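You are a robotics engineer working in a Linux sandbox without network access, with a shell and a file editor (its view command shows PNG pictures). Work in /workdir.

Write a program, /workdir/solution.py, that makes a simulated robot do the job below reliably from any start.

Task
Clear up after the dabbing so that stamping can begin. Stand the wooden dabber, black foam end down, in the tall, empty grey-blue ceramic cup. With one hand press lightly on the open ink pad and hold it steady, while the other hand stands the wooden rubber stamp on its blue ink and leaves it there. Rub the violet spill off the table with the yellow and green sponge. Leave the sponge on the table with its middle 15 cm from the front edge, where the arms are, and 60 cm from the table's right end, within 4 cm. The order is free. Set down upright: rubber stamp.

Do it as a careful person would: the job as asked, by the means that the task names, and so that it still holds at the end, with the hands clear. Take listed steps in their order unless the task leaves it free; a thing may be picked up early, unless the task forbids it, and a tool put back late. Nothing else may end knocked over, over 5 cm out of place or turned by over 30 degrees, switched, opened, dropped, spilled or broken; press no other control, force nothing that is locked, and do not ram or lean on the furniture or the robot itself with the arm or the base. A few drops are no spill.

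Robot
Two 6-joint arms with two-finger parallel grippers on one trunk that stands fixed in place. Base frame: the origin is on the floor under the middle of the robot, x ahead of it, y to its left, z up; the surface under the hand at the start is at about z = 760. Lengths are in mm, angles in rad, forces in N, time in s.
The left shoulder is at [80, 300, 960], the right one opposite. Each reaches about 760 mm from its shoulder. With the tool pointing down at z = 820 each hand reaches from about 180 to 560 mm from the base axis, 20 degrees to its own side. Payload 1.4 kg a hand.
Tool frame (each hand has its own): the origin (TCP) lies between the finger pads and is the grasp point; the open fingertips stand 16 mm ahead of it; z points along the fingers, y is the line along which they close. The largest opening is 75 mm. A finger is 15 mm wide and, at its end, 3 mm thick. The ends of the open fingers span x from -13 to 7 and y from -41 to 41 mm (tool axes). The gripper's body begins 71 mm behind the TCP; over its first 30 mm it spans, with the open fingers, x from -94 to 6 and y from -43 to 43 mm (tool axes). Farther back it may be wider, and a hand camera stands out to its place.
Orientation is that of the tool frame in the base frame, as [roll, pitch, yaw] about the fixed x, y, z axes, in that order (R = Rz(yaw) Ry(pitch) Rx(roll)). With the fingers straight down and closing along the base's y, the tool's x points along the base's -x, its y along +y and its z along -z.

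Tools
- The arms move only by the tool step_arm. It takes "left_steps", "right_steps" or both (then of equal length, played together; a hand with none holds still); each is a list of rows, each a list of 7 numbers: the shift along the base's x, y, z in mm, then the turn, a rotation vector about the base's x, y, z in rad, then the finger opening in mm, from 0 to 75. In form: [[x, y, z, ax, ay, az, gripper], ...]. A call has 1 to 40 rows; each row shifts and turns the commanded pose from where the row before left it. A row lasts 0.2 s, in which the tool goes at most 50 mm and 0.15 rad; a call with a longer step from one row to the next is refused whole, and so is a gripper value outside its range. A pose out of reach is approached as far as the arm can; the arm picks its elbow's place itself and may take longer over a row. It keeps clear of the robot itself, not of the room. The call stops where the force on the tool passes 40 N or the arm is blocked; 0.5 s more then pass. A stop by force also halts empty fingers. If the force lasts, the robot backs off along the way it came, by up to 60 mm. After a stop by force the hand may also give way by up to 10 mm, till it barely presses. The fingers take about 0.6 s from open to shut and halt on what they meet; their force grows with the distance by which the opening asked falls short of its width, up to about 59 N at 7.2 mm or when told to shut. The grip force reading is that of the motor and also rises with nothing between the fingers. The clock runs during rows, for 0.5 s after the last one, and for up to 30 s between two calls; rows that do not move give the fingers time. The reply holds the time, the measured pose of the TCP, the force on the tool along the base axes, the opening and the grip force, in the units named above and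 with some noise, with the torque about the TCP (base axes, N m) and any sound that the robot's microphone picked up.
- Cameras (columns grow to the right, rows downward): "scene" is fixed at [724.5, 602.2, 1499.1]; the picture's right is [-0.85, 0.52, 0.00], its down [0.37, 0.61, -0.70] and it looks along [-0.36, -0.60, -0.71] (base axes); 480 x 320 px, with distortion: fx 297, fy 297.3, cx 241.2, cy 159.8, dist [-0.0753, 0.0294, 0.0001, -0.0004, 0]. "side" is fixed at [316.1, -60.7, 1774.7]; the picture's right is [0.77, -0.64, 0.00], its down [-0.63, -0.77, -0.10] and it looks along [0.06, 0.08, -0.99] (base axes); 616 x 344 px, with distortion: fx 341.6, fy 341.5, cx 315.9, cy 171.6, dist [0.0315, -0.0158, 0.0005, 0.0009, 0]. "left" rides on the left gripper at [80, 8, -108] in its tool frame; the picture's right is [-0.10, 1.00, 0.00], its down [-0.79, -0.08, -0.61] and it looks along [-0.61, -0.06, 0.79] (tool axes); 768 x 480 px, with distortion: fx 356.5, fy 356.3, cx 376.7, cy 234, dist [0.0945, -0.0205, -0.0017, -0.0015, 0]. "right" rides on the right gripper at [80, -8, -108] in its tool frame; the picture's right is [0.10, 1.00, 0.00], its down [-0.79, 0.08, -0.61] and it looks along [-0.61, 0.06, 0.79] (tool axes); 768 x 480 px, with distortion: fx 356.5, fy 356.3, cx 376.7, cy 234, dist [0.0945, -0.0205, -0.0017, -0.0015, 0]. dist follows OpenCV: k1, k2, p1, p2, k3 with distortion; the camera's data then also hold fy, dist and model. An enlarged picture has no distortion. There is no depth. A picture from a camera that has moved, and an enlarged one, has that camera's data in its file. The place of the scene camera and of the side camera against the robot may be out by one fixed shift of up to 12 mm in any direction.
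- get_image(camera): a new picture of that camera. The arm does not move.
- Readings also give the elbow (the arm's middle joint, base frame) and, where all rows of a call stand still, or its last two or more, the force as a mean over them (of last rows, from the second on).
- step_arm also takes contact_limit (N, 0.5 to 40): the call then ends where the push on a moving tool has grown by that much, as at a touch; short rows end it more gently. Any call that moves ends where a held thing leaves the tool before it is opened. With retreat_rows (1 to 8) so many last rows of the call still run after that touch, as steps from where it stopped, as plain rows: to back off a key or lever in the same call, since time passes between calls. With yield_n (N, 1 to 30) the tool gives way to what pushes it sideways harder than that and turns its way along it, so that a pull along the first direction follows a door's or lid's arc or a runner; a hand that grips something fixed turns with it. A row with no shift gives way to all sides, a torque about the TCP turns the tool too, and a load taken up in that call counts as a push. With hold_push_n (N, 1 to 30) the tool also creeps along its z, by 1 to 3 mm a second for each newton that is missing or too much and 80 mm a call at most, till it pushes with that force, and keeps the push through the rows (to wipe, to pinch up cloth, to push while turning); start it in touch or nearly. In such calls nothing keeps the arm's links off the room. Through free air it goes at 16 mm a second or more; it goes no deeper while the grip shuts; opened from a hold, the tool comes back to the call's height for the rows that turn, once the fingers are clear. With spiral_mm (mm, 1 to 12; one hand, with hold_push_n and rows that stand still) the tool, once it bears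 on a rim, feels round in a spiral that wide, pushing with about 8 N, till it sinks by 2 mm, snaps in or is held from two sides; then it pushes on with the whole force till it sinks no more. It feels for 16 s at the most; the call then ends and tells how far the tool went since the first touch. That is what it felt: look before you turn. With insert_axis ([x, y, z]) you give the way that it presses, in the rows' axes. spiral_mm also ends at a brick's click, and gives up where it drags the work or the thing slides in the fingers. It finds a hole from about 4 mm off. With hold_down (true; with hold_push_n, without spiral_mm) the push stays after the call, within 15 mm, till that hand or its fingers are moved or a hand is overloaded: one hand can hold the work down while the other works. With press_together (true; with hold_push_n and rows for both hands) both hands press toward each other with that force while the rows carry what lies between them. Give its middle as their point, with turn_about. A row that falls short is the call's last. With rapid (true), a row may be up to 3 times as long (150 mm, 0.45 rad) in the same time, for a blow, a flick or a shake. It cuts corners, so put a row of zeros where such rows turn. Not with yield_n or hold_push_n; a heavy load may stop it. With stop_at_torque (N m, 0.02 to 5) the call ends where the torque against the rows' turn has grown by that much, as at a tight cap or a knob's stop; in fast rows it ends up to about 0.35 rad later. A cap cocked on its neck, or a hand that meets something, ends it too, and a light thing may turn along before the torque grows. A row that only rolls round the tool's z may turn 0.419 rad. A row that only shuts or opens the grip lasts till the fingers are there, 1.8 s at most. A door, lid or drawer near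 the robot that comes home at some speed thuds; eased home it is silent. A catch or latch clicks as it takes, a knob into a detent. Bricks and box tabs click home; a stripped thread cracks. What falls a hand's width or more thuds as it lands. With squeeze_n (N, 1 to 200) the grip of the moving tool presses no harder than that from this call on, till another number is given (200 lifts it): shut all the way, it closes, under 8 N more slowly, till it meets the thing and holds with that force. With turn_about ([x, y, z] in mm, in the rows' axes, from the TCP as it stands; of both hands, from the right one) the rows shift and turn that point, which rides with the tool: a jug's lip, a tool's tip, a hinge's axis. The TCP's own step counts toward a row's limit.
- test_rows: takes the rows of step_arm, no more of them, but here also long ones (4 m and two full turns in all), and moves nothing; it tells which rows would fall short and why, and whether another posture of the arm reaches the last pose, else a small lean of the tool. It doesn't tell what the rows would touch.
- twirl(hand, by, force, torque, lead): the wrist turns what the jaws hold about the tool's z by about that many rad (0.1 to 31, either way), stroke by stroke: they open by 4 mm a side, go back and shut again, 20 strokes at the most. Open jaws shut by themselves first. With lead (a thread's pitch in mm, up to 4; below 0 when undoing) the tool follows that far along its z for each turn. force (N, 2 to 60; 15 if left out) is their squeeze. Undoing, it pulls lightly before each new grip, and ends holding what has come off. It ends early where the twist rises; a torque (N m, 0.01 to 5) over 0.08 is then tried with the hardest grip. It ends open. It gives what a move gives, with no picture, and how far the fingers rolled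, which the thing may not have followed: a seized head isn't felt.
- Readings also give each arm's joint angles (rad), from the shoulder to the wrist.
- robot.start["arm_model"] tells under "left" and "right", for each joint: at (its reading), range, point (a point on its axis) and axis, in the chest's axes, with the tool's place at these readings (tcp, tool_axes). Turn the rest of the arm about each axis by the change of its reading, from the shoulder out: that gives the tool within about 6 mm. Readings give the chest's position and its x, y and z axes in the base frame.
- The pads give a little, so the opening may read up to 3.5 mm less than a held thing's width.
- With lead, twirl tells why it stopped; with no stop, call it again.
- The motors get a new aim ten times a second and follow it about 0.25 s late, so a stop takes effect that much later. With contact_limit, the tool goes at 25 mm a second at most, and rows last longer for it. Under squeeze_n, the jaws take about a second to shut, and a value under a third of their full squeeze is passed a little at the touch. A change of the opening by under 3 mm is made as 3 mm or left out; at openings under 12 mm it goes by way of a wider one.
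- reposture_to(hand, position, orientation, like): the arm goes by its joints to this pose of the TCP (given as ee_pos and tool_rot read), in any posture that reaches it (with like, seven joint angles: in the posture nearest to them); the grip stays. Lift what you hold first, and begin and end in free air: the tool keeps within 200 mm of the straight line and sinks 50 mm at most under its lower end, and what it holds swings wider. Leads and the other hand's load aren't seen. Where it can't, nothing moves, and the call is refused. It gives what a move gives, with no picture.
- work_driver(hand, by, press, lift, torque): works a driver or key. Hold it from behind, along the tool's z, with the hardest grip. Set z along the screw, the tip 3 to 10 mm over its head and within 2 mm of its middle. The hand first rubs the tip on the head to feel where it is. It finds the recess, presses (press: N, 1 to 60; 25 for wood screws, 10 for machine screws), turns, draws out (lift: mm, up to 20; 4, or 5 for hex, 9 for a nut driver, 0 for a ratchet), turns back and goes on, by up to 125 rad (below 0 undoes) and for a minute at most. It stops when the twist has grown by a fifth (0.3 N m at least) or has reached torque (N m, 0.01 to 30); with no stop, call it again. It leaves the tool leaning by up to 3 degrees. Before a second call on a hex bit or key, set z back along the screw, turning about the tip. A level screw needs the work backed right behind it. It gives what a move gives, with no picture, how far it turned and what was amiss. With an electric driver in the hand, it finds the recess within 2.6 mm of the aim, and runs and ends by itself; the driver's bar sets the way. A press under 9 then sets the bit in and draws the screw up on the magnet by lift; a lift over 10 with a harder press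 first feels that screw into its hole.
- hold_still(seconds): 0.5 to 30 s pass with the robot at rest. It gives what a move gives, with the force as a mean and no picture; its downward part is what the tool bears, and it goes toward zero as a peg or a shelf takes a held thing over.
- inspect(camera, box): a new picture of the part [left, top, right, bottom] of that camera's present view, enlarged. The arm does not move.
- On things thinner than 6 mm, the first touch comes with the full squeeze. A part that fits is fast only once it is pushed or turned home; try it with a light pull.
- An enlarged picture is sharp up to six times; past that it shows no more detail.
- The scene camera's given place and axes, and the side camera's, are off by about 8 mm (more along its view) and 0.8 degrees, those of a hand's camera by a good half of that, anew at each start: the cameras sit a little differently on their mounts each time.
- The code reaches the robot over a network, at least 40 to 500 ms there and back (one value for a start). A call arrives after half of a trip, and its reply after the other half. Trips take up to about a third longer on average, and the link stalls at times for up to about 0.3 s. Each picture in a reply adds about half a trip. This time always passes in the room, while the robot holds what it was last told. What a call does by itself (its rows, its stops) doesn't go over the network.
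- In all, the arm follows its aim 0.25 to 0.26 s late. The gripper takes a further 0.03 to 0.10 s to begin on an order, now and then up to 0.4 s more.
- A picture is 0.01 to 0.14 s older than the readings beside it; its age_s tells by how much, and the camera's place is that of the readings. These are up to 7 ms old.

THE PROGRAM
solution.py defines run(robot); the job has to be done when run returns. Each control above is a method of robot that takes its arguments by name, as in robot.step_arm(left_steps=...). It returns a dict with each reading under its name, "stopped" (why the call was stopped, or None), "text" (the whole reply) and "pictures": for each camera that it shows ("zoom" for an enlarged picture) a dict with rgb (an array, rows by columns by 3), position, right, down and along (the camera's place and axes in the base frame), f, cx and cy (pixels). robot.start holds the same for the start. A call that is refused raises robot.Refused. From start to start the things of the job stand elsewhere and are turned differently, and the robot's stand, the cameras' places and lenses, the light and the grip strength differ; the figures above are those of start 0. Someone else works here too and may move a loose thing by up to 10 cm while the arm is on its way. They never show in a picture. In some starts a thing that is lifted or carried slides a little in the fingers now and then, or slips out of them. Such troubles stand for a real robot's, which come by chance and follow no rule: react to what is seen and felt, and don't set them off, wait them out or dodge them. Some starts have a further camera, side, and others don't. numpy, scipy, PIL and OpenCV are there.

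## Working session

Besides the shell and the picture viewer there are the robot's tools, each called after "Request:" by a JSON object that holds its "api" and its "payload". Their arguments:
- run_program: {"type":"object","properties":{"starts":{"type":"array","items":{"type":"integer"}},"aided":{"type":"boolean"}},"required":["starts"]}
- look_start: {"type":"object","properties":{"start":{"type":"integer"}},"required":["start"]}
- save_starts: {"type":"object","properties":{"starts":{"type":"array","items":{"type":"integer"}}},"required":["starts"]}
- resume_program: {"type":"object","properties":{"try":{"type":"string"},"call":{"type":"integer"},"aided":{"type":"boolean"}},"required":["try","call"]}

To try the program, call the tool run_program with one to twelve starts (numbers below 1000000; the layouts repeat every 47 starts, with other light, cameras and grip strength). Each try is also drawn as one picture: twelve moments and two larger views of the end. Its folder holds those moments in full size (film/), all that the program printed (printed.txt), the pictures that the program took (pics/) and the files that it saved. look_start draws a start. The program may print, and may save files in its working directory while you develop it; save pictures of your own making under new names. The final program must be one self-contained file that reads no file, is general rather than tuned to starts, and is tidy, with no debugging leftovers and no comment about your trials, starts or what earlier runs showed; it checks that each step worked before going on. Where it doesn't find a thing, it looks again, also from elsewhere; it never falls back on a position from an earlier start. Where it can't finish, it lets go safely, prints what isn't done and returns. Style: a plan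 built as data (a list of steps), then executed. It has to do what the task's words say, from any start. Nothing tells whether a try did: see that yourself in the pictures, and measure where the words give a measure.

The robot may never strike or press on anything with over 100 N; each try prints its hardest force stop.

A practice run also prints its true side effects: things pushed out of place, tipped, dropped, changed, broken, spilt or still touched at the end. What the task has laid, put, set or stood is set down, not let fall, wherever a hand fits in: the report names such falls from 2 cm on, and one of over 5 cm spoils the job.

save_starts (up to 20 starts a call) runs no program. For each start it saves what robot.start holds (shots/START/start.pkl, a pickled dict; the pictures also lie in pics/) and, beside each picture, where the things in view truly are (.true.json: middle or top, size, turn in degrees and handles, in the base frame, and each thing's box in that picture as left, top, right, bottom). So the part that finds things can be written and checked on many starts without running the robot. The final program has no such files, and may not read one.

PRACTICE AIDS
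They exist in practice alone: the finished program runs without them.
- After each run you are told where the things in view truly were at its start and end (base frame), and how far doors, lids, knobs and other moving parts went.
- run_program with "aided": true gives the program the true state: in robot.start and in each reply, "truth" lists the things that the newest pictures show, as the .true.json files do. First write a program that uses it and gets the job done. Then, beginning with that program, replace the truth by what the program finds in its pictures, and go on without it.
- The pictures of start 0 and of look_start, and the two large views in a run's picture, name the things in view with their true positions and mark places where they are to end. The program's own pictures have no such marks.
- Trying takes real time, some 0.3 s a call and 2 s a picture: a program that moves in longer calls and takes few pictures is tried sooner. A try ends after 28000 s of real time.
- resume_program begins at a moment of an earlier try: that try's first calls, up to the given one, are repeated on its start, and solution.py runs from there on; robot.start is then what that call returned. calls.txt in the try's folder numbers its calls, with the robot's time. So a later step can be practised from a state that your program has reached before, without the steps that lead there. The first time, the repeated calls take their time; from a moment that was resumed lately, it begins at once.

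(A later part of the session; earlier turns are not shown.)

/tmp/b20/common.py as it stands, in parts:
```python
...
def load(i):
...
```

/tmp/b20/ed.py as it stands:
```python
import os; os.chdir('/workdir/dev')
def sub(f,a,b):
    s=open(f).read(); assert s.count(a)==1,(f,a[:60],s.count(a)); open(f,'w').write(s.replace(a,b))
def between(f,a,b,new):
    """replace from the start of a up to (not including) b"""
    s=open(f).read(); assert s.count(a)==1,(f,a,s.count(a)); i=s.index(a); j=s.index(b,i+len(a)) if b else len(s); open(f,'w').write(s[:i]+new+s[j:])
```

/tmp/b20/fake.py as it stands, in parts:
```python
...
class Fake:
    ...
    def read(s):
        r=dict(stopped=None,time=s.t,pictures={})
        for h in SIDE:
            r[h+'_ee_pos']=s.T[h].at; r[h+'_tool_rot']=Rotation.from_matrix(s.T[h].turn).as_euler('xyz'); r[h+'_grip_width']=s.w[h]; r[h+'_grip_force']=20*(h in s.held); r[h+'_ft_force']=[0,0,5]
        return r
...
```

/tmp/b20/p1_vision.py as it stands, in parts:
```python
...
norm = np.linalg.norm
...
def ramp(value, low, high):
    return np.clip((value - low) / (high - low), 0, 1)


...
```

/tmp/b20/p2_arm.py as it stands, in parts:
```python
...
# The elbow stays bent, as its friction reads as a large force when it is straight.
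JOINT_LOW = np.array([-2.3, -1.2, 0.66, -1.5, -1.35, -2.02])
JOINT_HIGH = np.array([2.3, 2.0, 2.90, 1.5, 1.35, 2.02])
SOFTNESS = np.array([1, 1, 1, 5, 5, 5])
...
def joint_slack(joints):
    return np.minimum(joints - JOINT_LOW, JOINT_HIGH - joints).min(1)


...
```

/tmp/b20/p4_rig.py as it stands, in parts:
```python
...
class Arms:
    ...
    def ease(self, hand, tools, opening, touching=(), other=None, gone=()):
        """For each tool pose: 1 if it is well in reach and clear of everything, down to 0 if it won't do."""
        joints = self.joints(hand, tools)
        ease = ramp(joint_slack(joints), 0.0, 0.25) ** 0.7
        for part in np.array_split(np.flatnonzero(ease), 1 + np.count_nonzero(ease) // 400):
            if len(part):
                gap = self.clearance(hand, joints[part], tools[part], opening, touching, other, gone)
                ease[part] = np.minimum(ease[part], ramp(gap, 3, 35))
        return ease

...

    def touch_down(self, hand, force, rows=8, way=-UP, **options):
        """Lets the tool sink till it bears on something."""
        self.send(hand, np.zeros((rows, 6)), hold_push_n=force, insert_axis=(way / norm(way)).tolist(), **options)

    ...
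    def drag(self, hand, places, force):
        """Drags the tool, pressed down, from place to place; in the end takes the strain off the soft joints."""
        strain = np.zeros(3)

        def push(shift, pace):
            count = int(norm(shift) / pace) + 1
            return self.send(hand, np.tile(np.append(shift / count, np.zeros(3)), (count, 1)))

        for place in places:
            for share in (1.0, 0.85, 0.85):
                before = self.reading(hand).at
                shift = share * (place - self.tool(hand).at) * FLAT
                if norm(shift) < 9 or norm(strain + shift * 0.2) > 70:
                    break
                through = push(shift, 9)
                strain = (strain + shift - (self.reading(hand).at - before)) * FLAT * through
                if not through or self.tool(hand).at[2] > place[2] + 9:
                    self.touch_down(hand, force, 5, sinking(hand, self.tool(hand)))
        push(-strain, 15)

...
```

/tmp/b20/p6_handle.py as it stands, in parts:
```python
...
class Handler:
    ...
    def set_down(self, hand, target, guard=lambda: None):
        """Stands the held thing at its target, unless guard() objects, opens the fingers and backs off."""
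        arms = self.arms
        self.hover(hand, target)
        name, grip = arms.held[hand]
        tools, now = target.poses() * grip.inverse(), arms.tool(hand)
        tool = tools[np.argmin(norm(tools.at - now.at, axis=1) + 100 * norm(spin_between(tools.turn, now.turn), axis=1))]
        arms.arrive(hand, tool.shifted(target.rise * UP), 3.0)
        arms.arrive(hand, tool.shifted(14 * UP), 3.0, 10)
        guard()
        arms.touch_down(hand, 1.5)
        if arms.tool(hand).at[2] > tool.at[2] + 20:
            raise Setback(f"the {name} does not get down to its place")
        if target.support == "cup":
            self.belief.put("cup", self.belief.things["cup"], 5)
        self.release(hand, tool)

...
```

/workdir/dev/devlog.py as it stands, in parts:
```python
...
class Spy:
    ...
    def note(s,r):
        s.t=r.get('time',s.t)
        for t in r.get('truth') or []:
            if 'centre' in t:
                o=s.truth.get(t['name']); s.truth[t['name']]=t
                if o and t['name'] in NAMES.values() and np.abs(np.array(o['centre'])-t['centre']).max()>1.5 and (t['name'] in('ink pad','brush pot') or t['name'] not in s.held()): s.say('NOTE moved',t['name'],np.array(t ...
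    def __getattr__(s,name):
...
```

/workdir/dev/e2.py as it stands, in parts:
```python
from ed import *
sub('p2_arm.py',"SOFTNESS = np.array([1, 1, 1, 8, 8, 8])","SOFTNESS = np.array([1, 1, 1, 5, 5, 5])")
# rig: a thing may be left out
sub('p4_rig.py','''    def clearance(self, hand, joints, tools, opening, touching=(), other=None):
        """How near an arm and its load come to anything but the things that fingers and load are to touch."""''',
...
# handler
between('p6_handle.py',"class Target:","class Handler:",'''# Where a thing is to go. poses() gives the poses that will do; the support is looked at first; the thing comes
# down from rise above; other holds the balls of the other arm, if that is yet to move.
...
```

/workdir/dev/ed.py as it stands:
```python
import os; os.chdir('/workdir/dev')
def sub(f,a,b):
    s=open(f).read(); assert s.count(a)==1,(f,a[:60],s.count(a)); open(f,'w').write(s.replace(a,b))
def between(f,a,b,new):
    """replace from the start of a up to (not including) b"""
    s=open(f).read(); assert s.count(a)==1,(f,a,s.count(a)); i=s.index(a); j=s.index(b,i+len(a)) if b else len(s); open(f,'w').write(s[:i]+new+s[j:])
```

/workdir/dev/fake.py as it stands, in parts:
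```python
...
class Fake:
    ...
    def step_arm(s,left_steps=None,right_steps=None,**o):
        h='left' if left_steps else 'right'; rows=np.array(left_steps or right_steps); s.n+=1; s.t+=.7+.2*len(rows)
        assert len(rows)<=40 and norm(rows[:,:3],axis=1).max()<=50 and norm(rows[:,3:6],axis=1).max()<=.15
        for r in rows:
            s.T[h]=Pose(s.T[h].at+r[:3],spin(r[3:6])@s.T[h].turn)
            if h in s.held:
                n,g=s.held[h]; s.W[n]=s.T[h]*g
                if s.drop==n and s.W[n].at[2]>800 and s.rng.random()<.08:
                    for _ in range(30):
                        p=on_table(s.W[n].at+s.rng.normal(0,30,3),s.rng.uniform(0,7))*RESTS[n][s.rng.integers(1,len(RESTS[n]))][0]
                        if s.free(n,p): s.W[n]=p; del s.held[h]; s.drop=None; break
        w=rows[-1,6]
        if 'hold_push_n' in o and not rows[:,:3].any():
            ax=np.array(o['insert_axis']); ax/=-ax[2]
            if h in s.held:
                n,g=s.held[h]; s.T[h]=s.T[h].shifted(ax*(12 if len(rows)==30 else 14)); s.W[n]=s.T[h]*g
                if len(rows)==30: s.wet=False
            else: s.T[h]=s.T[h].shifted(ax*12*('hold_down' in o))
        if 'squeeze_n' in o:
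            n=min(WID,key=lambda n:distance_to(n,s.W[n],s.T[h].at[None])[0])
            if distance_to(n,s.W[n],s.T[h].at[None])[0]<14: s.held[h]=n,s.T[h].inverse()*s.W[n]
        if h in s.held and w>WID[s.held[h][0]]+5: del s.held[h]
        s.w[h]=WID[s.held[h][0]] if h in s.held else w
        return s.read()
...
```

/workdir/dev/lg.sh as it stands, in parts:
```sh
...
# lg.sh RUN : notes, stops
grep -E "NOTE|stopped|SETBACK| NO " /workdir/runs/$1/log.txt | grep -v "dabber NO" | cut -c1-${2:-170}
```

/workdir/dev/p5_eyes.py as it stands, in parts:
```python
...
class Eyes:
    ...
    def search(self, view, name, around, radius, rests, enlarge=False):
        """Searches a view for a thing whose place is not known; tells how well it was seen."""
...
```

```bash
cd /workdir/dev; python3 - <<'E'
import pickle
s=pickle.load(open('/workdir/shots/0/start.pkl','rb'))
print(s['arm_model']['left']['range'])
from ed import *
sub('p2_arm.py','''JOINT_LOW = np.array([-2.3, -1.2, 0.66, -1.5, -1.35, -2.02])
JOINT_HIGH = np.array([2.3, 2.0, 2.90, 1.5, 1.35, 2.02])''','''JOINT_LOW = np.array([-2.3, -1.2, 0.61, -1.54, -1.39, -2.06])
JOINT_HIGH = np.array([2.3, 2.0, 2.94, 1.54, 1.39, 2.06])''')
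sub('p4_rig.py','ease = ramp(joint_slack(joints), 0.0, 0.25) ** 0.7','ease = ramp(joint_slack(joints), 0.0, 0.3)')
sub('p6_handle.py','''        arms.touch_down(hand, 1.5)
        if arms''','''        arms.touch_down(hand, 2.2, 13)
        if arms''')
sub('p4_rig.py','def touch_down(self, hand, force, rows=8, way','def touch_down(self, hand, force, rows, way')
sub('p4_rig.py','''        def push(shift, pace):
            count = int(norm(shift) / pace) + 1''','''        def push(shift):
            count = int(norm(shift) / 9) + 1''')
sub('p4_rig.py','through = push(shift, 9)','through = push(shift)')
sub('p4_rig.py','push(-strain, 15)','push(-strain)')
E
time ./fk
```

```text
[[-2.58309, 3.01942], [-1.53589, 2.05949], [0.0, 0.0], [0.03491, 3.05433], [-1.53589, 1.53589], [0.03491, 3.10669], [-2.05949, 2.05949]]
47 of 47
real	1m35.030s
user	3m4.931s
sys	0m2.051s
```

```bash
cd /workdir/dev; python3 - <<'E'
from ed import *
sub('p2_arm.py','''JOINT_LOW = np.array([-2.3, -1.2, 0.61, -1.54, -1.39, -2.06])
JOINT_HIGH = np.array([2.3, 2.0, 2.94, 1.54, 1.39, 2.06])''','''JOINT_LOW = np.array([-2.3, -1.2, 0.61, -1.53, -1.39, -2.05])
JOINT_HIGH = np.array([2.3, 2.0, 2.94, 1.53, 1.39, 2.05])''')
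E
cat > sm.py <<'E'
# sm.py RUNNO : one short line for each try of a run: unusual notes only
import sys,glob,re,numpy as np
for d in sorted(glob.glob('/workdir/runs/%s_start*'%sys.argv[1]),key=lambda d:int(d.split('start')[1])):
    try: L=open(d+'/log.txt').read().split('\n')
    except Exception: print(d,'no log'); continue
    out=[]; step=''; tries={}
    for l in L:
        m=re.match(r' *([\d.]+) #(\d+) (.*)',l)
        if not m: continue
        t,n,r=m.groups()
        if r.startswith('NOTE STEP'): step=r.split()[2]+r.split()[4][:3]
        elif r.startswith('NOTE TRY'): tries[step]=tries.get(step,0)+1
        elif 'SETBACK' in r: out.append('#%s %s'%(n,r[13:90]))
        elif r.startswith('NOTE moved'):
            v=np.array(re.search(r'\[(.*?)\]',r).group(1).split(),float)
            if np.abs(v).max()>7: out.append('#%s %s'%(n,re.sub(r' +',' ',r[11:]).replace('.','')))
        elif r.startswith('NOTE left') and r!='NOTE left 0 0': out.append('#%s %s'%(n,r[5:]))
        elif 'stopped' in r and 'squeeze_n' not in r: out.append('#%s stop %s'%(n,r[r.index('stopped'):][:70]))
    print(d.split('/')[-1],'t',t,'calls',n,{k:v for k,v in tries.items() if v>1} or '',' | '.join(out))
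E
python3 sm.py 023
```

```text
023_start7 t 339.7 calls 213  
023_start12 t 482.9 calls 309 {'standsta': 4} #71 the right hand does not get to its place | #110 the right hand does not get to its place | #145 varnish dabber [63 -2 1] to [675 -10 817] tilt 3 | #145 brush pot [61 -5 0] to [670 -12 807] tilt 0 | #146 brush pot [ 3 -8 1] to [673 -20 808] tilt 0 | #151 the right hand does not get to its place
023_start22 t 289.0 calls 172  
023_start32 t 376.0 calls 231 {'standsta': 2} #71 the stamp cannot be brought to its place as it is held | #123 rubber stamp [ 0 1 -11] to [711 86 813] tilt 0
```

Request:
{"api": "run_program", "payload": {"starts": [100,102,104,105,107,109,110,111,113,114,115,117], "aided": true}}

```text
start 100: the program ran to its end; ended at 1073 s after 497 calls; force stops 0; side effects: sponge tipped; picture: runs/024_start100/film.png
truly, at the start (base frame, mm): varnish dabber middle [383.0, 154.0, 810.0], turned 107.0 degrees; brush pot middle [614.0, -72.0, 807.0], turned 68.0 degrees; rubber stamp middle [536.0, 298.0, 799.0], turned 74.0 degrees; ink pad middle [607.0, 79.0, 768.0], turned 127.0 degrees; ink pad top [636.0, 101.0, 774.0], turned 127.0 degrees; sponge middle [436.0, -279.0, 776.0]; craft table top [738.0, -50.0, 760.0], turned -90.0 degrees; paint rag middle [687.0, -466.0, 761.0], its own corners [[606.0, -399.0, 761.0], [625.0, -546.0, 763.0], [767.0, -531.0, 767.0], [754.0, -386.0, 762.0]], 100% lying open; yellow wide brush middle [710.0, 409.0, 765.0], turned 3.0 degrees; turntable plate middle [750.0, 280.0, 801.0], turned to -0.0 degrees (shut 0.0, open 360.0); paint palette middle [744.0, -247.0, 765.0], turned -89.0 degrees; painting turntable middle [750.0, 280.0, 776.0], turned -90.0 degrees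; old silver disc middle [690.0, 530.0, 761.0], turned -78.0 degrees; yellow wide brush bristles middle [803.0, 414.0, 766.0], turned to 0.3 degrees (shut 0.0, open 65.0); rinse jar middle [820.0, -415.0, 805.0], turned -90.0 degrees
truly, at the end (base frame, mm): varnish dabber middle [620.0, -66.0, 816.0], turned 23.0 degrees; brush pot middle [611.0, -73.0, 807.0], turned 69.0 degrees; rubber stamp middle [640.0, 107.0, 813.0], turned -54.0 degrees; ink pad middle [615.0, 84.0, 768.0], turned 127.0 degrees; ink pad top [643.0, 106.0, 774.0], turned 127.0 degrees; sponge middle [480.0, -254.0, 792.0]; craft table top [738.0, -50.0, 760.0], turned -90.0 degrees
truly, parts that move: turntable plate turns from 0 (shut) to 360 (open) degrees: -0 at the start, -0 to -0 on the way, -0 at the end; yellow wide brush bristles turns from 0 (shut) to 65 (open) degrees: 0.3 at the start, 0.3 to 0.3 on the way, 0.3 at the end; brown flat brush bristles turns from 0 (shut) to 65 (open) degrees: 0.2 at the start, 0.2 to 0.2 on the way, 0.2 at the end; red liner brush bristles turns from 0 (shut) to 65 (open) degrees: 0.8 at the start, 0.8 to 0.8 on the way, 0.8 at the end; blue round brush bristles turns from 0 (shut) to 65 (open) degrees: 0.3 at the start, 0.3 to 0.3 on the way, 0.3 at the end
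leave the sponge at its place: the sponge is not seen
leave the sponge at its place: the sponge is not seen
leave the sponge at its place: the sponge is not seen
leave the sponge at its place: the sponge is not seen
leave the sponge at its place: the sponge is not seen
not done: leave the sponge at its place

start 102: the program ran to its end; ended at 350 s after 189 calls; force stops 0; side effects: none; picture: runs/024_start102/film.png
truly, at the start (base frame, mm): varnish dabber middle [464.0, 39.0, 810.0], turned -24.0 degrees; brush pot middle [549.0, -148.0, 807.0], turned -171.0 degrees; rubber stamp middle [617.0, 253.0, 799.0], turned 6.0 degrees; ink pad middle [631.0, 30.0, 768.0], turned 86.0 degrees; ink pad top [667.0, 28.0, 774.0], turned 86.0 degrees; sponge middle [518.0, -324.0, 776.0]; craft table top [738.0, -100.0, 760.0], turned -90.0 degrees; yellow wide brush middle [710.0, 359.0, 765.0], turned 3.0 degrees; paint palette middle [744.0, -297.0, 765.0], turned -89.0 degrees; turntable plate middle [750.0, 230.0, 801.0], turned to -0.0 degrees (shut 0.0, open 360.0); paint rag middle [687.0, -516.0, 761.0], its own corners [[606.0, -449.0, 761.0], [625.0, -596.0, 763.0], [767.0, -581.0, 767.0], [754.0, -436.0, 762.0]], 100% lying open; painting turntable middle [750.0, 230.0, 776.0], turned -90.0 degrees; sanding block middle [700.0, 610.0, 775.0], turned -5.0 degrees
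truly, at the end (base frame, mm): varnish dabber middle [557.0, -145.0, 816.0], turned -28.0 degrees; brush pot middle [558.0, -145.0, 807.0], turned 179.0 degrees; rubber stamp middle [677.0, 25.0, 813.0], turned -96.0 degrees; ink pad middle [634.0, 31.0, 768.0], turned 86.0 degrees; ink pad top [670.0, 29.0, 774.0], turned 86.0 degrees; sponge middle [501.0, -299.0, 776.0]; craft table top [738.0, -100.0, 760.0], turned -90.0 degrees
truly, parts that move: turntable plate turns from 0 (shut) to 360 (open) degrees: -0 at the start, -0 to -0 on the way, -0 at the end; brown flat brush bristles turns from 0 (shut) to 65 (open) degrees: 0.2 at the start, 0.2 to 0.2 on the way, 0.2 at the end; yellow wide brush bristles turns from 0 (shut) to 65 (open) degrees: 0.3 at the start, 0.3 to 0.3 on the way, 0.3 at the end; red liner brush bristles turns from 0 (shut) to 65 (open) degrees: 0.8 at the start, 0.8 to 0.8 on the way, 0.8 at the end; blue round brush bristles turns from 0 (shut) to 65 (open) degrees: 0.3 at the start, 0.3 to 0.3 on the way, 0.3 at the end

start 104: the program ran to its end; ended at 280 s after 193 calls; force stops 0; side effects: none; picture: runs/024_start104/film.png
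truly, at the start (base frame, mm): varnish dabber middle [513.0, 181.0, 810.0], turned -11.0 degrees; brush pot middle [718.0, -80.0, 807.0], turned -132.0 degrees; rubber stamp middle [674.0, 262.0, 799.0], turned -14.0 degrees; ink pad middle [686.0, 74.0, 768.0], turned 148.0 degrees; ink pad top [705.0, 105.0, 774.0], turned 148.0 degrees; sponge middle [474.0, -241.0, 776.0]; craft table top [788.0, -50.0, 760.0], turned -90.0 degrees; paint rag middle [737.0, -466.0, 761.0], its own corners [[656.0, -399.0, 761.0], [675.0, -546.0, 763.0], [817.0, -531.0, 767.0], [804.0, -386.0, 762.0]], 100% lying open; yellow wide brush middle [760.0, 409.0, 765.0], turned 3.0 degrees; turntable plate middle [800.0, 280.0, 801.0], turned to -0.0 degrees (shut 0.0, open 360.0); painting turntable middle [800.0, 280.0, 776.0], turned -90.0 degrees; paint palette middle [794.0, -247.0, 765.0], turned -89.0 degrees; old silver disc middle [740.0, 530.0, 761.0], turned -78.0 degrees
truly, at the end (base frame, mm): varnish dabber middle [727.0, -76.0, 816.0], turned -27.0 degrees; brush pot middle [716.0, -80.0, 807.0], turned -131.0 degrees; rubber stamp middle [713.0, 103.0, 813.0], turned -32.0 degrees; ink pad middle [686.0, 74.0, 768.0], turned 148.0 degrees; ink pad top [706.0, 104.0, 774.0], turned 148.0 degrees; sponge middle [541.0, -247.0, 776.0]; craft table top [788.0, -50.0, 760.0], turned -90.0 degrees
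truly, parts that move: turntable plate turns from 0 (shut) to 360 (open) degrees: -0 at the start, -0 to -0 on the way, -0 at the end; brown flat brush bristles turns from 0 (shut) to 65 (open) degrees: 0.2 at the start, 0.2 to 0.2 on the way, 0.2 at the end; yellow wide brush bristles turns from 0 (shut) to 65 (open) degrees: 0.3 at the start, 0.3 to 0.3 on the way, 0.3 at the end; blue round brush bristles turns from 0 (shut) to 65 (open) degrees: 0.3 at the start, 0.3 to 0.3 on the way, 0.3 at the end; red liner brush bristles turns from 0 (shut) to 65 (open) degrees: 0.8 at the start, 0.8 to 0.8 on the way, 0.8 at the end

start 105: the program ran to its end; ended at 318 s after 186 calls; force stops 0; side effects: none; picture: runs/024_start105/film.png
truly, at the start (base frame, mm): varnish dabber middle [531.0, 101.0, 810.0], turned 97.0 degrees; brush pot middle [667.0, -32.0, 807.0], turned 178.0 degrees; rubber stamp middle [547.0, 350.0, 799.0], turned -39.0 degrees; ink pad middle [649.0, 104.0, 768.0], turned 1.0 degrees; ink pad top [650.0, 68.0, 774.0], turned 1.0 degrees; sponge middle [468.0, -266.0, 776.0]; craft table top [788.0, -50.0, 760.0], turned -90.0 degrees; paint rag middle [737.0, -466.0, 761.0], its own corners [[656.0, -399.0, 761.0], [675.0, -546.0, 763.0], [817.0, -531.0, 767.0], [804.0, -386.0, 762.0]], 100% lying open; yellow wide brush middle [760.0, 409.0, 765.0], turned 3.0 degrees; turntable plate middle [800.0, 280.0, 801.0], turned to -0.0 degrees (shut 0.0, open 360.0); paint palette middle [794.0, -247.0, 765.0], turned -89.0 degrees; painting turntable middle [800.0, 280.0, 776.0], turned -90.0 degrees; old silver disc middle [740.0, 530.0, 761.0], turned -78.0 degrees
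truly, at the end (base frame, mm): varnish dabber middle [669.0, -26.0, 816.0], turned 106.0 degrees; brush pot middle [661.0, -31.0, 807.0], turned -174.0 degrees; rubber stamp middle [649.0, 69.0, 813.0], turned 0.0 degrees; ink pad middle [651.0, 105.0, 768.0], turned 2.0 degrees; ink pad top [652.0, 69.0, 774.0], turned 2.0 degrees; sponge middle [543.0, -251.0, 776.0]; craft table top [788.0, -50.0, 760.0], turned -90.0 degrees
truly, parts that move: turntable plate turns from 0 (shut) to 360 (open) degrees: -0 at the start, -0 to -0 on the way, -0 at the end; brown flat brush bristles turns from 0 (shut) to 65 (open) degrees: 0.2 at the start, 0.2 to 0.2 on the way, 0.2 at the end; red liner brush bristles turns from 0 (shut) to 65 (open) degrees: 0.8 at the start, 0.8 to 0.8 on the way, 0.8 at the end

start 107: the program ran to its end; ended at 317 s after 190 calls; force stops 0; side effects: none; picture: runs/024_start107/film.png
truly, at the start (base frame, mm): varnish dabber middle [378.0, 102.0, 810.0], turned 57.0 degrees; brush pot middle [641.0, -17.0, 807.0], turned -136.0 degrees; rubber stamp middle [624.0, 291.0, 799.0], turned 84.0 degrees; ink pad middle [594.0, 148.0, 768.0], turned -4.0 degrees; ink pad top [591.0, 112.0, 774.0], turned -4.0 degrees; sponge middle [397.0, -197.0, 776.0]; craft table top [738.0, -50.0, 760.0], turned -90.0 degrees; yellow wide brush middle [710.0, 409.0, 765.0], turned 3.0 degrees; paint rag middle [687.0, -466.0, 761.0], its own corners [[606.0, -399.0, 761.0], [625.0, -546.0, 763.0], [767.0, -531.0, 767.0], [754.0, -386.0, 762.0]], 100% lying open; turntable plate middle [750.0, 280.0, 801.0], turned to -0.0 degrees (shut 0.0, open 360.0); paint palette middle [744.0, -247.0, 765.0], turned -89.0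 degrees; painting turntable middle [750.0, 280.0, 776.0], turned -90.0 degrees; old silver disc middle [690.0, 530.0, 761.0], turned -78.0 degrees; yellow wide brush bristles middle [803.0, 414.0, 766.0], turned to 0.3 degrees (shut 0.0, open 65.0); rinse jar middle [820.0, -415.0, 805.0], turned -90.0 degrees
truly, at the end (base frame, mm): varnish dabber middle [645.0, -13.0, 816.0], turned -14.0 degrees; brush pot middle [635.0, -19.0, 807.0], turned -133.0 degrees; rubber stamp middle [594.0, 111.0, 813.0], turned -2.0 degrees; ink pad middle [594.0, 148.0, 768.0], turned -4.0 degrees; ink pad top [592.0, 113.0, 774.0], turned -4.0 degrees; sponge middle [492.0, -251.0, 776.0]; craft table top [738.0, -50.0, 760.0], turned -90.0 degrees
truly, parts that move: turntable plate turns from 0 (shut) to 360 (open) degrees: -0 at the start, -0 to -0 on the way, -0 at the end; yellow wide brush bristles turns from 0 (shut) to 65 (open) degrees: 0.3 at the start, 0.3 to 0.3 on the way, 0.3 at the end; brown flat brush bristles turns from 0 (shut) to 65 (open) degrees: 0.2 at the start, 0.2 to 0.2 on the way, 0.2 at the end; red liner brush bristles turns from 0 (shut) to 65 (open) degrees: 0.8 at the start, 0.8 to 0.8 on the way, 0.8 at the end

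start 109: the program ran to its end; ended at 385 s after 257 calls; force stops 0; side effects: none; picture: runs/024_start109/film.png
truly, at the start (base frame, mm): varnish dabber middle [384.0, 114.0, 810.0], turned 58.0 degrees; brush pot middle [555.0, -190.0, 807.0], turned 6.0 degrees; rubber stamp middle [501.0, 318.0, 799.0], turned -70.0 degrees; ink pad middle [570.0, 58.0, 768.0], turned -51.0 degrees; ink pad top [542.0, 35.0, 774.0], turned -51.0 degrees; sponge middle [403.0, -298.0, 776.0]; craft table top [738.0, -100.0, 760.0], turned -90.0 degrees; yellow wide brush middle [710.0, 359.0, 765.0], turned 3.0 degrees; old silver disc middle [690.0, 480.0, 761.0], turned -78.0 degrees; paint palette middle [744.0, -297.0, 765.0], turned -89.0 degrees; turntable plate middle [750.0, 230.0, 801.0], turned to -0.0 degrees (shut 0.0, open 360.0); painting turntable middle [750.0, 230.0, 776.0], turned -90.0 degrees; paint rag middle [687.0, -516.0, 761.0], its own corners [[606.0, -449.0, 761.0], [625.0, -596.0, 763.0], [767.0, -581.0, 767.0], [754.0, -436.0, 762.0]], 100% lying open; yellow wide brush bristles middle [803.0, 364.0, 766.0], turned to 0.3 degrees (shut 0.0, open 65.0); sanding block middle [700.0, 610.0, 775.0], turned -5.0 degrees
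truly, at the end (base frame, mm): varnish dabber middle [552.0, -188.0, 816.0], turned 59.0 degrees; brush pot middle [553.0, -190.0, 807.0], turned 4.0 degrees; rubber stamp middle [534.0, 42.0, 813.0], turned -54.0 degrees; ink pad middle [572.0, 63.0, 768.0], turned -49.0 degrees; ink pad top [545.0, 39.0, 774.0], turned -49.0 degrees; sponge middle [487.0, -303.0, 776.0]; craft table top [738.0, -100.0, 760.0], turned -90.0 degrees
truly, parts that move: turntable plate turns from 0 (shut) to 360 (open) degrees: -0 at the start, -0 to -0 on the way, -0 at the end; yellow wide brush bristles turns from 0 (shut) to 65 (open) degrees: 0.3 at the start, 0.3 to 0.3 on the way, 0.3 at the end; brown flat brush bristles turns from 0 (shut) to 65 (open) degrees: 0.2 at the start, 0.2 to 0.2 on the way, 0.2 at the end; blue round brush bristles turns from 0 (shut) to 65 (open) degrees: 0.3 at the start, 0.3 to 0.3 on the way, 0.3 at the end; red liner brush bristles turns from 0 (shut) to 65 (open) degrees: 0.8 at the start, 0.8 to 0.8 on the way, 0.8 at the end

start 110: the program ran to its end; ended at 281 s after 180 calls; force stops 0; side effects: none; picture: runs/024_start110/film.png
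truly, at the start (base frame, mm): varnish dabber middle [353.0, 165.0, 810.0], turned -140.0 degrees; brush pot middle [562.0, -10.0, 807.0], turned -74.0 degrees; rubber stamp middle [465.0, 244.0, 799.0], turned 31.0 degrees; ink pad middle [650.0, 169.0, 768.0], turned -139.0 degrees; ink pad top [626.0, 196.0, 774.0], turned -139.0 degrees; sponge middle [422.0, -226.0, 776.0]; craft table top [738.0, 0.0, 760.0], turned -90.0 degrees; paint rag middle [687.0, -416.0, 761.0], its own corners [[606.0, -349.0, 761.0], [625.0, -496.0, 763.0], [767.0, -481.0, 767.0], [754.0, -336.0, 762.0]], 100% lying open; turntable plate middle [750.0, 330.0, 801.0], turned to -0.0 degrees (shut 0.0, open 360.0); painting turntable middle [750.0, 330.0, 776.0], turned -90.0 degrees; yellow wide brush middle [710.0, 459.0, 765.0], turned 3.0 degrees; paint palette middle [744.0, -197.0, 765.0], turned -89.0 degrees; old silver disc middle [690.0, 580.0, 761.0], turned -78.0 degrees; rinse jar middle [820.0, -365.0, 805.0], turned -90.0 degrees
truly, at the end (base frame, mm): varnish dabber middle [578.0, 6.0, 816.0], turned -159.0 degrees; brush pot middle [574.0, 3.0, 807.0], turned -92.0 degrees; rubber stamp middle [629.0, 192.0, 813.0], turned 41.0 degrees; ink pad middle [649.0, 169.0, 768.0], turned -138.0 degrees; ink pad top [624.0, 195.0, 774.0], turned -138.0 degrees; sponge middle [501.0, -200.0, 776.0]; craft table top [738.0, 0.0, 760.0], turned -90.0 degrees
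truly, parts that move: turntable plate turns from 0 (shut) to 360 (open) degrees: -0 at the start, -0 to -0 on the way, -0 at the end; brown flat brush bristles turns from 0 (shut) to 65 (open) degrees: 0.2 at the start, 0.2 to 0.2 on the way, 0.2 at the end; yellow wide brush bristles turns from 0 (shut) to 65 (open) degrees: 0.3 at the start, 0.3 to 0.3 on the way, 0.3 at the end; red liner brush bristles turns from 0 (shut) to 65 (open) degrees: 0.8 at the start, 0.8 to 0.8 on the way, 0.8 at the end

start 111: the program ran to its end; ended at 263 s after 181 calls; force stops 0; side effects: none; picture: runs/024_start111/film.png
truly, at the start (base frame, mm): varnish dabber middle [451.0, 175.0, 810.0], turned -103.0 degrees; brush pot middle [581.0, -140.0, 807.0], turned 14.0 degrees; rubber stamp middle [431.0, 89.0, 799.0], turned 54.0 degrees; ink pad middle [689.0, 37.0, 768.0], turned -61.0 degrees; ink pad top [657.0, 20.0, 774.0], turned -61.0 degrees; sponge middle [394.0, -267.0, 776.0]; craft table top [738.0, -100.0, 760.0], turned -90.0 degrees; yellow wide brush middle [710.0, 359.0, 765.0], turned 3.0 degrees; paint palette middle [744.0, -297.0, 765.0], turned -89.0 degrees; turntable plate middle [750.0, 230.0, 801.0], turned to -0.0 degrees (shut 0.0, open 360.0); painting turntable middle [750.0, 230.0, 776.0], turned -90.0 degrees; paint rag middle [687.0, -516.0, 761.0], its own corners [[606.0, -449.0, 761.0], [625.0, -596.0, 763.0], [767.0, -581.0, 767.0], [754.0, -436.0, 762.0]], 100% lying open; yellow wide brush bristles middle [803.0, 364.0, 766.0], turned to 0.3 degrees (shut 0.0, open 65.0); sanding block middle [700.0, 610.0, 775.0], turned -5.0 degrees
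truly, at the end (base frame, mm): varnish dabber middle [579.0, -137.0, 816.0], turned -94.0 degrees; brush pot middle [577.0, -140.0, 807.0], turned 18.0 degrees; rubber stamp middle [653.0, 23.0, 813.0], turned 118.0 degrees; ink pad middle [689.0, 36.0, 768.0], turned -61.0 degrees; ink pad top [658.0, 18.0, 774.0], turned -61.0 degrees; sponge middle [490.0, -302.0, 776.0]; craft table top [738.0, -100.0, 760.0], turned -90.0 degrees
truly, parts that move: turntable plate turns from 0 (shut) to 360 (open) degrees: -0 at the start, -0 to -0 on the way, -0 at the end; yellow wide brush bristles turns from 0 (shut) to 65 (open) degrees: 0.3 at the start, 0.3 to 0.3 on the way, 0.3 at the end; brown flat brush bristles turns from 0 (shut) to 65 (open) degrees: 0.2 at the start, 0.2 to 0.2 on the way, 0.2 at the end; red liner brush bristles turns from 0 (shut) to 65 (open) degrees: 0.8 at the start, 0.8 to 0.8 on the way, 0.8 at the end

start 113: the program ran to its end; ended at 347 s after 181 calls; force stops 0; side effects: none; picture: runs/024_start113/film.png
truly, at the start (base frame, mm): varnish dabber middle [433.0, 71.0, 810.0], turned 2.0 degrees; brush pot middle [727.0, -80.0, 807.0], turned 164.0 degrees; rubber stamp middle [537.0, 332.0, 799.0], turned 123.0 degrees; ink pad middle [625.0, 91.0, 768.0], turned -29.0 degrees; ink pad top [608.0, 59.0, 774.0], turned -29.0 degrees; sponge middle [431.0, -243.0, 776.0]; craft table top [788.0, -50.0, 760.0], turned -90.0 degrees; paint rag middle [737.0, -466.0, 761.0], its own corners [[656.0, -399.0, 761.0], [675.0, -546.0, 763.0], [817.0, -531.0, 767.0], [804.0, -386.0, 762.0]], 100% lying open; yellow wide brush middle [760.0, 409.0, 765.0], turned 3.0 degrees; turntable plate middle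 [800.0, 280.0, 801.0], turned to -0.0 degrees (shut 0.0, open 360.0); paint palette middle [794.0, -247.0, 765.0], turned -89.0 degrees; painting turntable middle [800.0, 280.0, 776.0], turned -90.0 degrees; old silver disc middle [740.0, 530.0, 761.0], turned -78.0 degrees
truly, at the end (base frame, mm): varnish dabber middle [707.0, -92.0, 816.0], turned 9.0 degrees; brush pot middle [724.0, -86.0, 807.0], turned 158.0 degrees; rubber stamp middle [612.0, 60.0, 813.0], turned -31.0 degrees; ink pad middle [625.0, 91.0, 768.0], turned -29.0 degrees; ink pad top [608.0, 59.0, 774.0], turned -29.0 degrees; sponge middle [539.0, -254.0, 776.0]; craft table top [788.0, -50.0, 760.0], turned -90.0 degrees
truly, parts that move: turntable plate turns from 0 (shut) to 360 (open) degrees: -0 at the start, -0 to -0 on the way, -0 at the end; brown flat brush bristles turns from 0 (shut) to 65 (open) degrees: 0.2 at the start, 0.2 to 0.2 on the way, 0.2 at the end; blue round brush bristles turns from 0 (shut) to 65 (open) degrees: 0.3 at the start, 0.3 to 0.3 on the way, 0.3 at the end; yellow wide brush bristles turns from 0 (shut) to 65 (open) degrees: 0.3 at the start, 0.3 to 0.3 on the way, 0.3 at the end

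start 114: the program ran to its end; ended at 325 s after 185 calls; force stops 0; side effects: none; picture: runs/024_start114/film.png
truly, at the start (base frame, mm): varnish dabber middle [332.0, 70.0, 810.0], turned 87.0 degrees; brush pot middle [559.0, -28.0, 807.0], turned 84.0 degrees; rubber stamp middle [366.0, 334.0, 799.0], turned 176.0 degrees; ink pad middle [531.0, 134.0, 768.0], turned -154.0 degrees; ink pad top [515.0, 167.0, 774.0], turned -154.0 degrees; sponge middle [458.0, -302.0, 776.0]; craft table top [688.0, -50.0, 760.0], turned -90.0 degrees; yellow wide brush middle [660.0, 409.0, 765.0], turned 3.0 degrees; turntable plate middle [700.0, 280.0, 801.0], turned to -0.0 degrees (shut 0.0, open 360.0); paint rag middle [637.0, -466.0, 761.0], its own corners [[556.0, -399.0, 761.0], [575.0, -546.0, 763.0], [717.0, -531.0, 767.0], [704.0, -386.0, 762.0]], 100% lying open; painting turntable middle [700.0, 280.0, 776.0], turned -90.0 degrees; paint palette middle [694.0, -247.0, 765.0], turned -89.0 degrees; old silver disc middle [640.0, 530.0, 761.0], turned -78.0 degrees; yellow wide brush bristles middle [753.0, 414.0, 766.0], turned to 0.3 degrees (shut 0.0, open 65.0); rinse jar middle [770.0, -415.0, 805.0], turned -90.0 degrees; half-painted disc middle [746.0, -69.0, 761.0], turned 12.0 degrees
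truly, at the end (base frame, mm): varnish dabber middle [560.0, -26.0, 816.0], turned 119.0 degrees; brush pot middle [557.0, -29.0, 807.0], turned 85.0 degrees; rubber stamp middle [524.0, 170.0, 813.0], turned 24.0 degrees; ink pad middle [533.0, 137.0, 768.0], turned -153.0 degrees; ink pad top [517.0, 169.0, 774.0], turned -153.0 degrees; sponge middle [444.0, -248.0, 776.0]; craft table top [688.0, -50.0, 760.0], turned -90.0 degrees; paint rag middle [637.0, -466.0, 761.0], its own corners [[556.0, -399.0, 761.0], [575.0, -546.0, 763.0], [717.0, -531.0, 767.0], [704.0, -386.0, 762.0]], 100% lying open
truly, parts that move: turntable plate turns from 0 (shut) to 360 (open) degrees: -0 at the start, -0 to -0 on the way, -0 at the end; yellow wide brush bristles turns from 0 (shut) to 65 (open) degrees: 0.3 at the start, 0.3 to 0.3 on the way, 0.3 at the end; brown flat brush bristles turns from 0 (shut) to 65 (open) degrees: 0.2 at the start, 0.2 to 0.2 on the way, 0.2 at the end; red liner brush bristles turns from 0 (shut) to 65 (open) degrees: 0.8 at the start, 0.8 to 0.8 on the way, 0.8 at the end

start 115: the program ran to its end; ended at 549 s after 348 calls; force stops 0; side effects: foam dabber on the floor; ink pad was pushed out of place; brush pot was pushed out of place; picture: runs/024_start115/film.png
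truly, at the start (base frame, mm): varnish dabber middle [529.0, 24.0, 810.0], turned -106.0 degrees; brush pot middle [585.0, -103.0, 807.0], turned 83.0 degrees; rubber stamp middle [584.0, 277.0, 799.0], turned 87.0 degrees; ink pad middle [675.0, 119.0, 768.0], turned 95.0 degrees; ink pad top [711.0, 122.0, 774.0], turned 95.0 degrees; sponge middle [511.0, -234.0, 776.0]; craft table top [738.0, -50.0, 760.0], turned -90.0 degrees; paint rag middle [687.0, -466.0, 761.0], its own corners [[606.0, -399.0, 761.0], [625.0, -546.0, 763.0], [767.0, -531.0, 767.0], [754.0, -386.0, 762.0]], 100% lying open; yellow wide brush middle [710.0, 409.0, 765.0], turned 3.0 degrees; turntable plate middle [750.0, 280.0, 801.0], turned to -0.0 degrees (shut 0.0, open 360.0); paint palette middle [744.0, -247.0, 765.0], turned -89.0 degrees; painting turntable middle [750.0, 280.0, 776.0], turned -90.0 degrees; old silver disc middle [690.0, 530.0, 761.0], turned -78.0 degrees; yellow wide brush bristles middle [803.0, 414.0, 766.0], turned to 0.3 degrees (shut 0.0, open 65.0); rinse jar middle [820.0, -415.0, 805.0], turned -90.0 degrees
truly, at the end (base frame, mm): varnish dabber middle [329.0, -322.0, 10.0], turned -87.0 degrees; brush pot middle [544.0, -151.0, 807.0], turned 129.0 degrees; rubber stamp middle [561.0, 57.0, 799.0], turned 90.0 degrees; ink pad middle [738.0, 139.0, 768.0], turned 84.0 degrees; ink pad top [773.0, 135.0, 774.0], turned 84.0 degrees; sponge middle [495.0, -243.0, 776.0]; craft table top [738.0, -50.0, 760.0], turned -90.0 degrees
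truly, parts that move: turntable plate turns from 0 (shut) to 360 (open) degrees: -0 at the start, -0 to -0 on the way, -0 at the end; yellow wide brush bristles turns from 0 (shut) to 65 (open) degrees: 0.3 at the start, 0.3 to 0.3 on the way, 0.3 at the end; brown flat brush bristles turns from 0 (shut) to 65 (open) degrees: 0.2 at the start, 0.2 to 0.2 on the way, 0.2 at the end; red liner brush bristles turns from 0 (shut) to 65 (open) degrees: 0.8 at the start, 0.8 to 0.8 on the way, 0.8 at the end
stand the dabber in the cup: the dabber slipped out of the fingers
stand the dabber in the cup: the dabber is out of reach
stand the dabber in the cup: the dabber is out of reach
stand the dabber in the cup: the dabber is out of reach
stand the dabber in the cup: the dabber is out of reach
stand the stamp on the held pad: the right arm was stopped: stopped in row 2 (right hand): the arm was blocked; the commanded pose is now the measured one
stand the stamp on the held pad: the right arm was stopped: stopped in row 2 (right hand): the arm was blocked; the commanded pose is now the measured one
stand the stamp on the held pad: the right arm was stopped: stopped in row 2 (right hand): the arm was blocked; the commanded pose is now the measured one
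stand the stamp on the held pad: the pad cannot be held while the stamp is stood on it
stand the stamp on the held pad: the stamp is out of reach
stand the stamp on the held pad: the stamp is out of reach
stand the stamp on the held pad: the stamp is out of reach
stand the stamp on the held pad: the stamp is out of reach
stand the stamp on the held pad: the stamp is out of reach
stand the stamp on the held pad: the stamp is out of reach
not done: stand the dabber in the cup
not done: stand the stamp on the held pad

start 117: the program ran to its end; ended at 281 s after 176 calls; force stops 0; side effects: none; picture: runs/024_start117/film.png
truly, at the start (base frame, mm): varnish dabber middle [443.0, 26.0, 810.0], turned 26.0 degrees; brush pot middle [507.0, -84.0, 807.0], turned 160.0 degrees; rubber stamp middle [418.0, 167.0, 799.0], turned -119.0 degrees; ink pad middle [634.0, 105.0, 768.0], turned 32.0 degrees; ink pad top [653.0, 74.0, 774.0], turned 32.0 degrees; sponge middle [488.0, -270.0, 776.0]; craft table top [688.0, -50.0, 760.0], turned -90.0 degrees; yellow wide brush middle [660.0, 409.0, 765.0], turned 3.0 degrees; turntable plate middle [700.0, 280.0, 801.0], turned to -0.0 degrees (shut 0.0, open 360.0); paint rag middle [637.0, -466.0, 761.0], its own corners [[556.0, -399.0, 761.0], [575.0, -546.0, 763.0], [717.0, -531.0, 767.0], [704.0, -386.0, 762.0]], 100% lying open; painting turntable middle [700.0, 280.0, 776.0], turned -90.0 degrees; paint palette middle [694.0, -247.0, 765.0], turned -89.0 degrees; old silver disc middle [640.0, 530.0, 761.0], turned -78.0 degrees; yellow wide brush bristles middle [753.0, 414.0, 766.0], turned to 0.3 degrees (shut 0.0, open 65.0); rinse jar middle [770.0, -415.0, 805.0], turned -90.0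 degrees; half-painted disc middle [746.0, -69.0, 761.0], turned 12.0 degrees
truly, at the end (base frame, mm): varnish dabber middle [507.0, -80.0, 816.0], turned 23.0 degrees; brush pot middle [507.0, -83.0, 807.0], turned 160.0 degrees; rubber stamp middle [657.0, 72.0, 813.0], turned -148.0 degrees; ink pad middle [635.0, 105.0, 768.0], turned 32.0 degrees; ink pad top [654.0, 74.0, 774.0], turned 32.0 degrees; sponge middle [437.0, -244.0, 776.0]; craft table top [688.0, -50.0, 760.0], turned -90.0 degrees
truly, parts that move: turntable plate turns from 0 (shut) to 360 (open) degrees: -0 at the start, -0 to -0 on the way, -0 at the end; yellow wide brush bristles turns from 0 (shut) to 65 (open) degrees: 0.3 at the start, 0.3 to 0.3 on the way, 0.3 at the end; brown flat brush bristles turns from 0 (shut) to 65 (open) degrees: 0.2 at the start, 0.2 to 0.2 on the way, 0.2 at the end; red liner brush bristles turns from 0 (shut) to 65 (open) degrees: 0.8 at the start, 0.8 to 0.8 on the way, 0.8 at the end
```

```bash
cd /workdir/dev; python3 sm.py 024 | cut -c1-900
```

```text
024_start100 t 1072.8 calls 497 {'leavespo': 4} #80 ink pad [8 5 0] to [615 84 768] tilt 0 | #129 sponge [-12 -9 14] to [ 421 -288 793] tilt None | #133 sponge [11 -2 0] to [ 435 -290 793] tilt None | #196 left 0 3 | #232 the sponge is not seen | #297 the sponge is not seen | #364 the sponge is not seen | #427 the sponge is not seen | #490 the sponge is not seen
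024_start102 t 349.4 calls 189  
024_start104 t 279.6 calls 193  #48 varnish dabber [-12 -5 8] to [717 -81 824] tilt 12 | #48 brush pot [-10 -4 6] to [708 -84 813] tilt 12 | #49 varnish dabber [10 5 -8] to [727 -76 816] tilt 0 | #49 brush pot [ 8 4 -6] to [716 -80 807] tilt 0
024_start105 t 318.1 calls 186  
024_start107 t 316.6 calls 190  #184 left 0 6
024_start109 t 384.6 calls 257 {'rubspi': 2} #171 left 0 66 | #181 sponge [ 13 -12 0] to [ 498 -316 776] tilt None
024_start110 t 281.0 calls 180  #111 stop stopped in row 4 (right hand): the held thing left the tool; the comma
024_start111 t 262.9 calls 181  #175 left 0 1
024_start113 t 347.3 calls 181  #35 varnish dabber [-40 -13 3] to [695 -95 819] tilt 20 | #35 brush pot [-17 -6 8] to [710 -88 815] tilt 20 | #36 varnish dabber [12 3 -3] to [707 -92 816] tilt 0 | #36 brush pot [14 2 -8] to [724 -86 807] tilt 0 | #175 left 0 1
024_start114 t 324.8 calls 185  
024_start115 t 515.3 calls 348 {'standdab': 5, 'standsta': 10} #23 the dabber slipped out of the fingers | #24 varnish dabber [ 1 1 51] to [527 26 884] tilt 2 | #25 varnish dabber [-283 -354 64] to [ 244 -328 948] tilt 39 | #32 the dabber is out of reach | #37 the dabber is out of reach | #42 the dabber is out of reach | #47 the dabber is out of reach | #64 varnish dabber [ 348 437 -113] to [591 109 835] tilt 41 | #66 varnish dabber [ 58 8 -27] to [649 117 808] tilt 45 | #66 ink pad [21 5 0] to [696 124 768] tilt 0 | #69 stop stopped in row 2 (right hand): the arm was blocked; the commanded pose | #70 the right arm was stopped: stopped in row 2 (right hand): the arm was blocked | #72 varnish dabber [-5 -4 23] to [649 114 831] tilt 45 | #73 varnish dabber [ 6 3 30] to [655 117 861] tilt 46 | #74 varnish dabber [-412 -445 89] to [ 243 -328 950] tilt 41 | #74 brush pot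 [-12 -24 0] to [ 573 
024_start117 t 280.7 calls 176  
```

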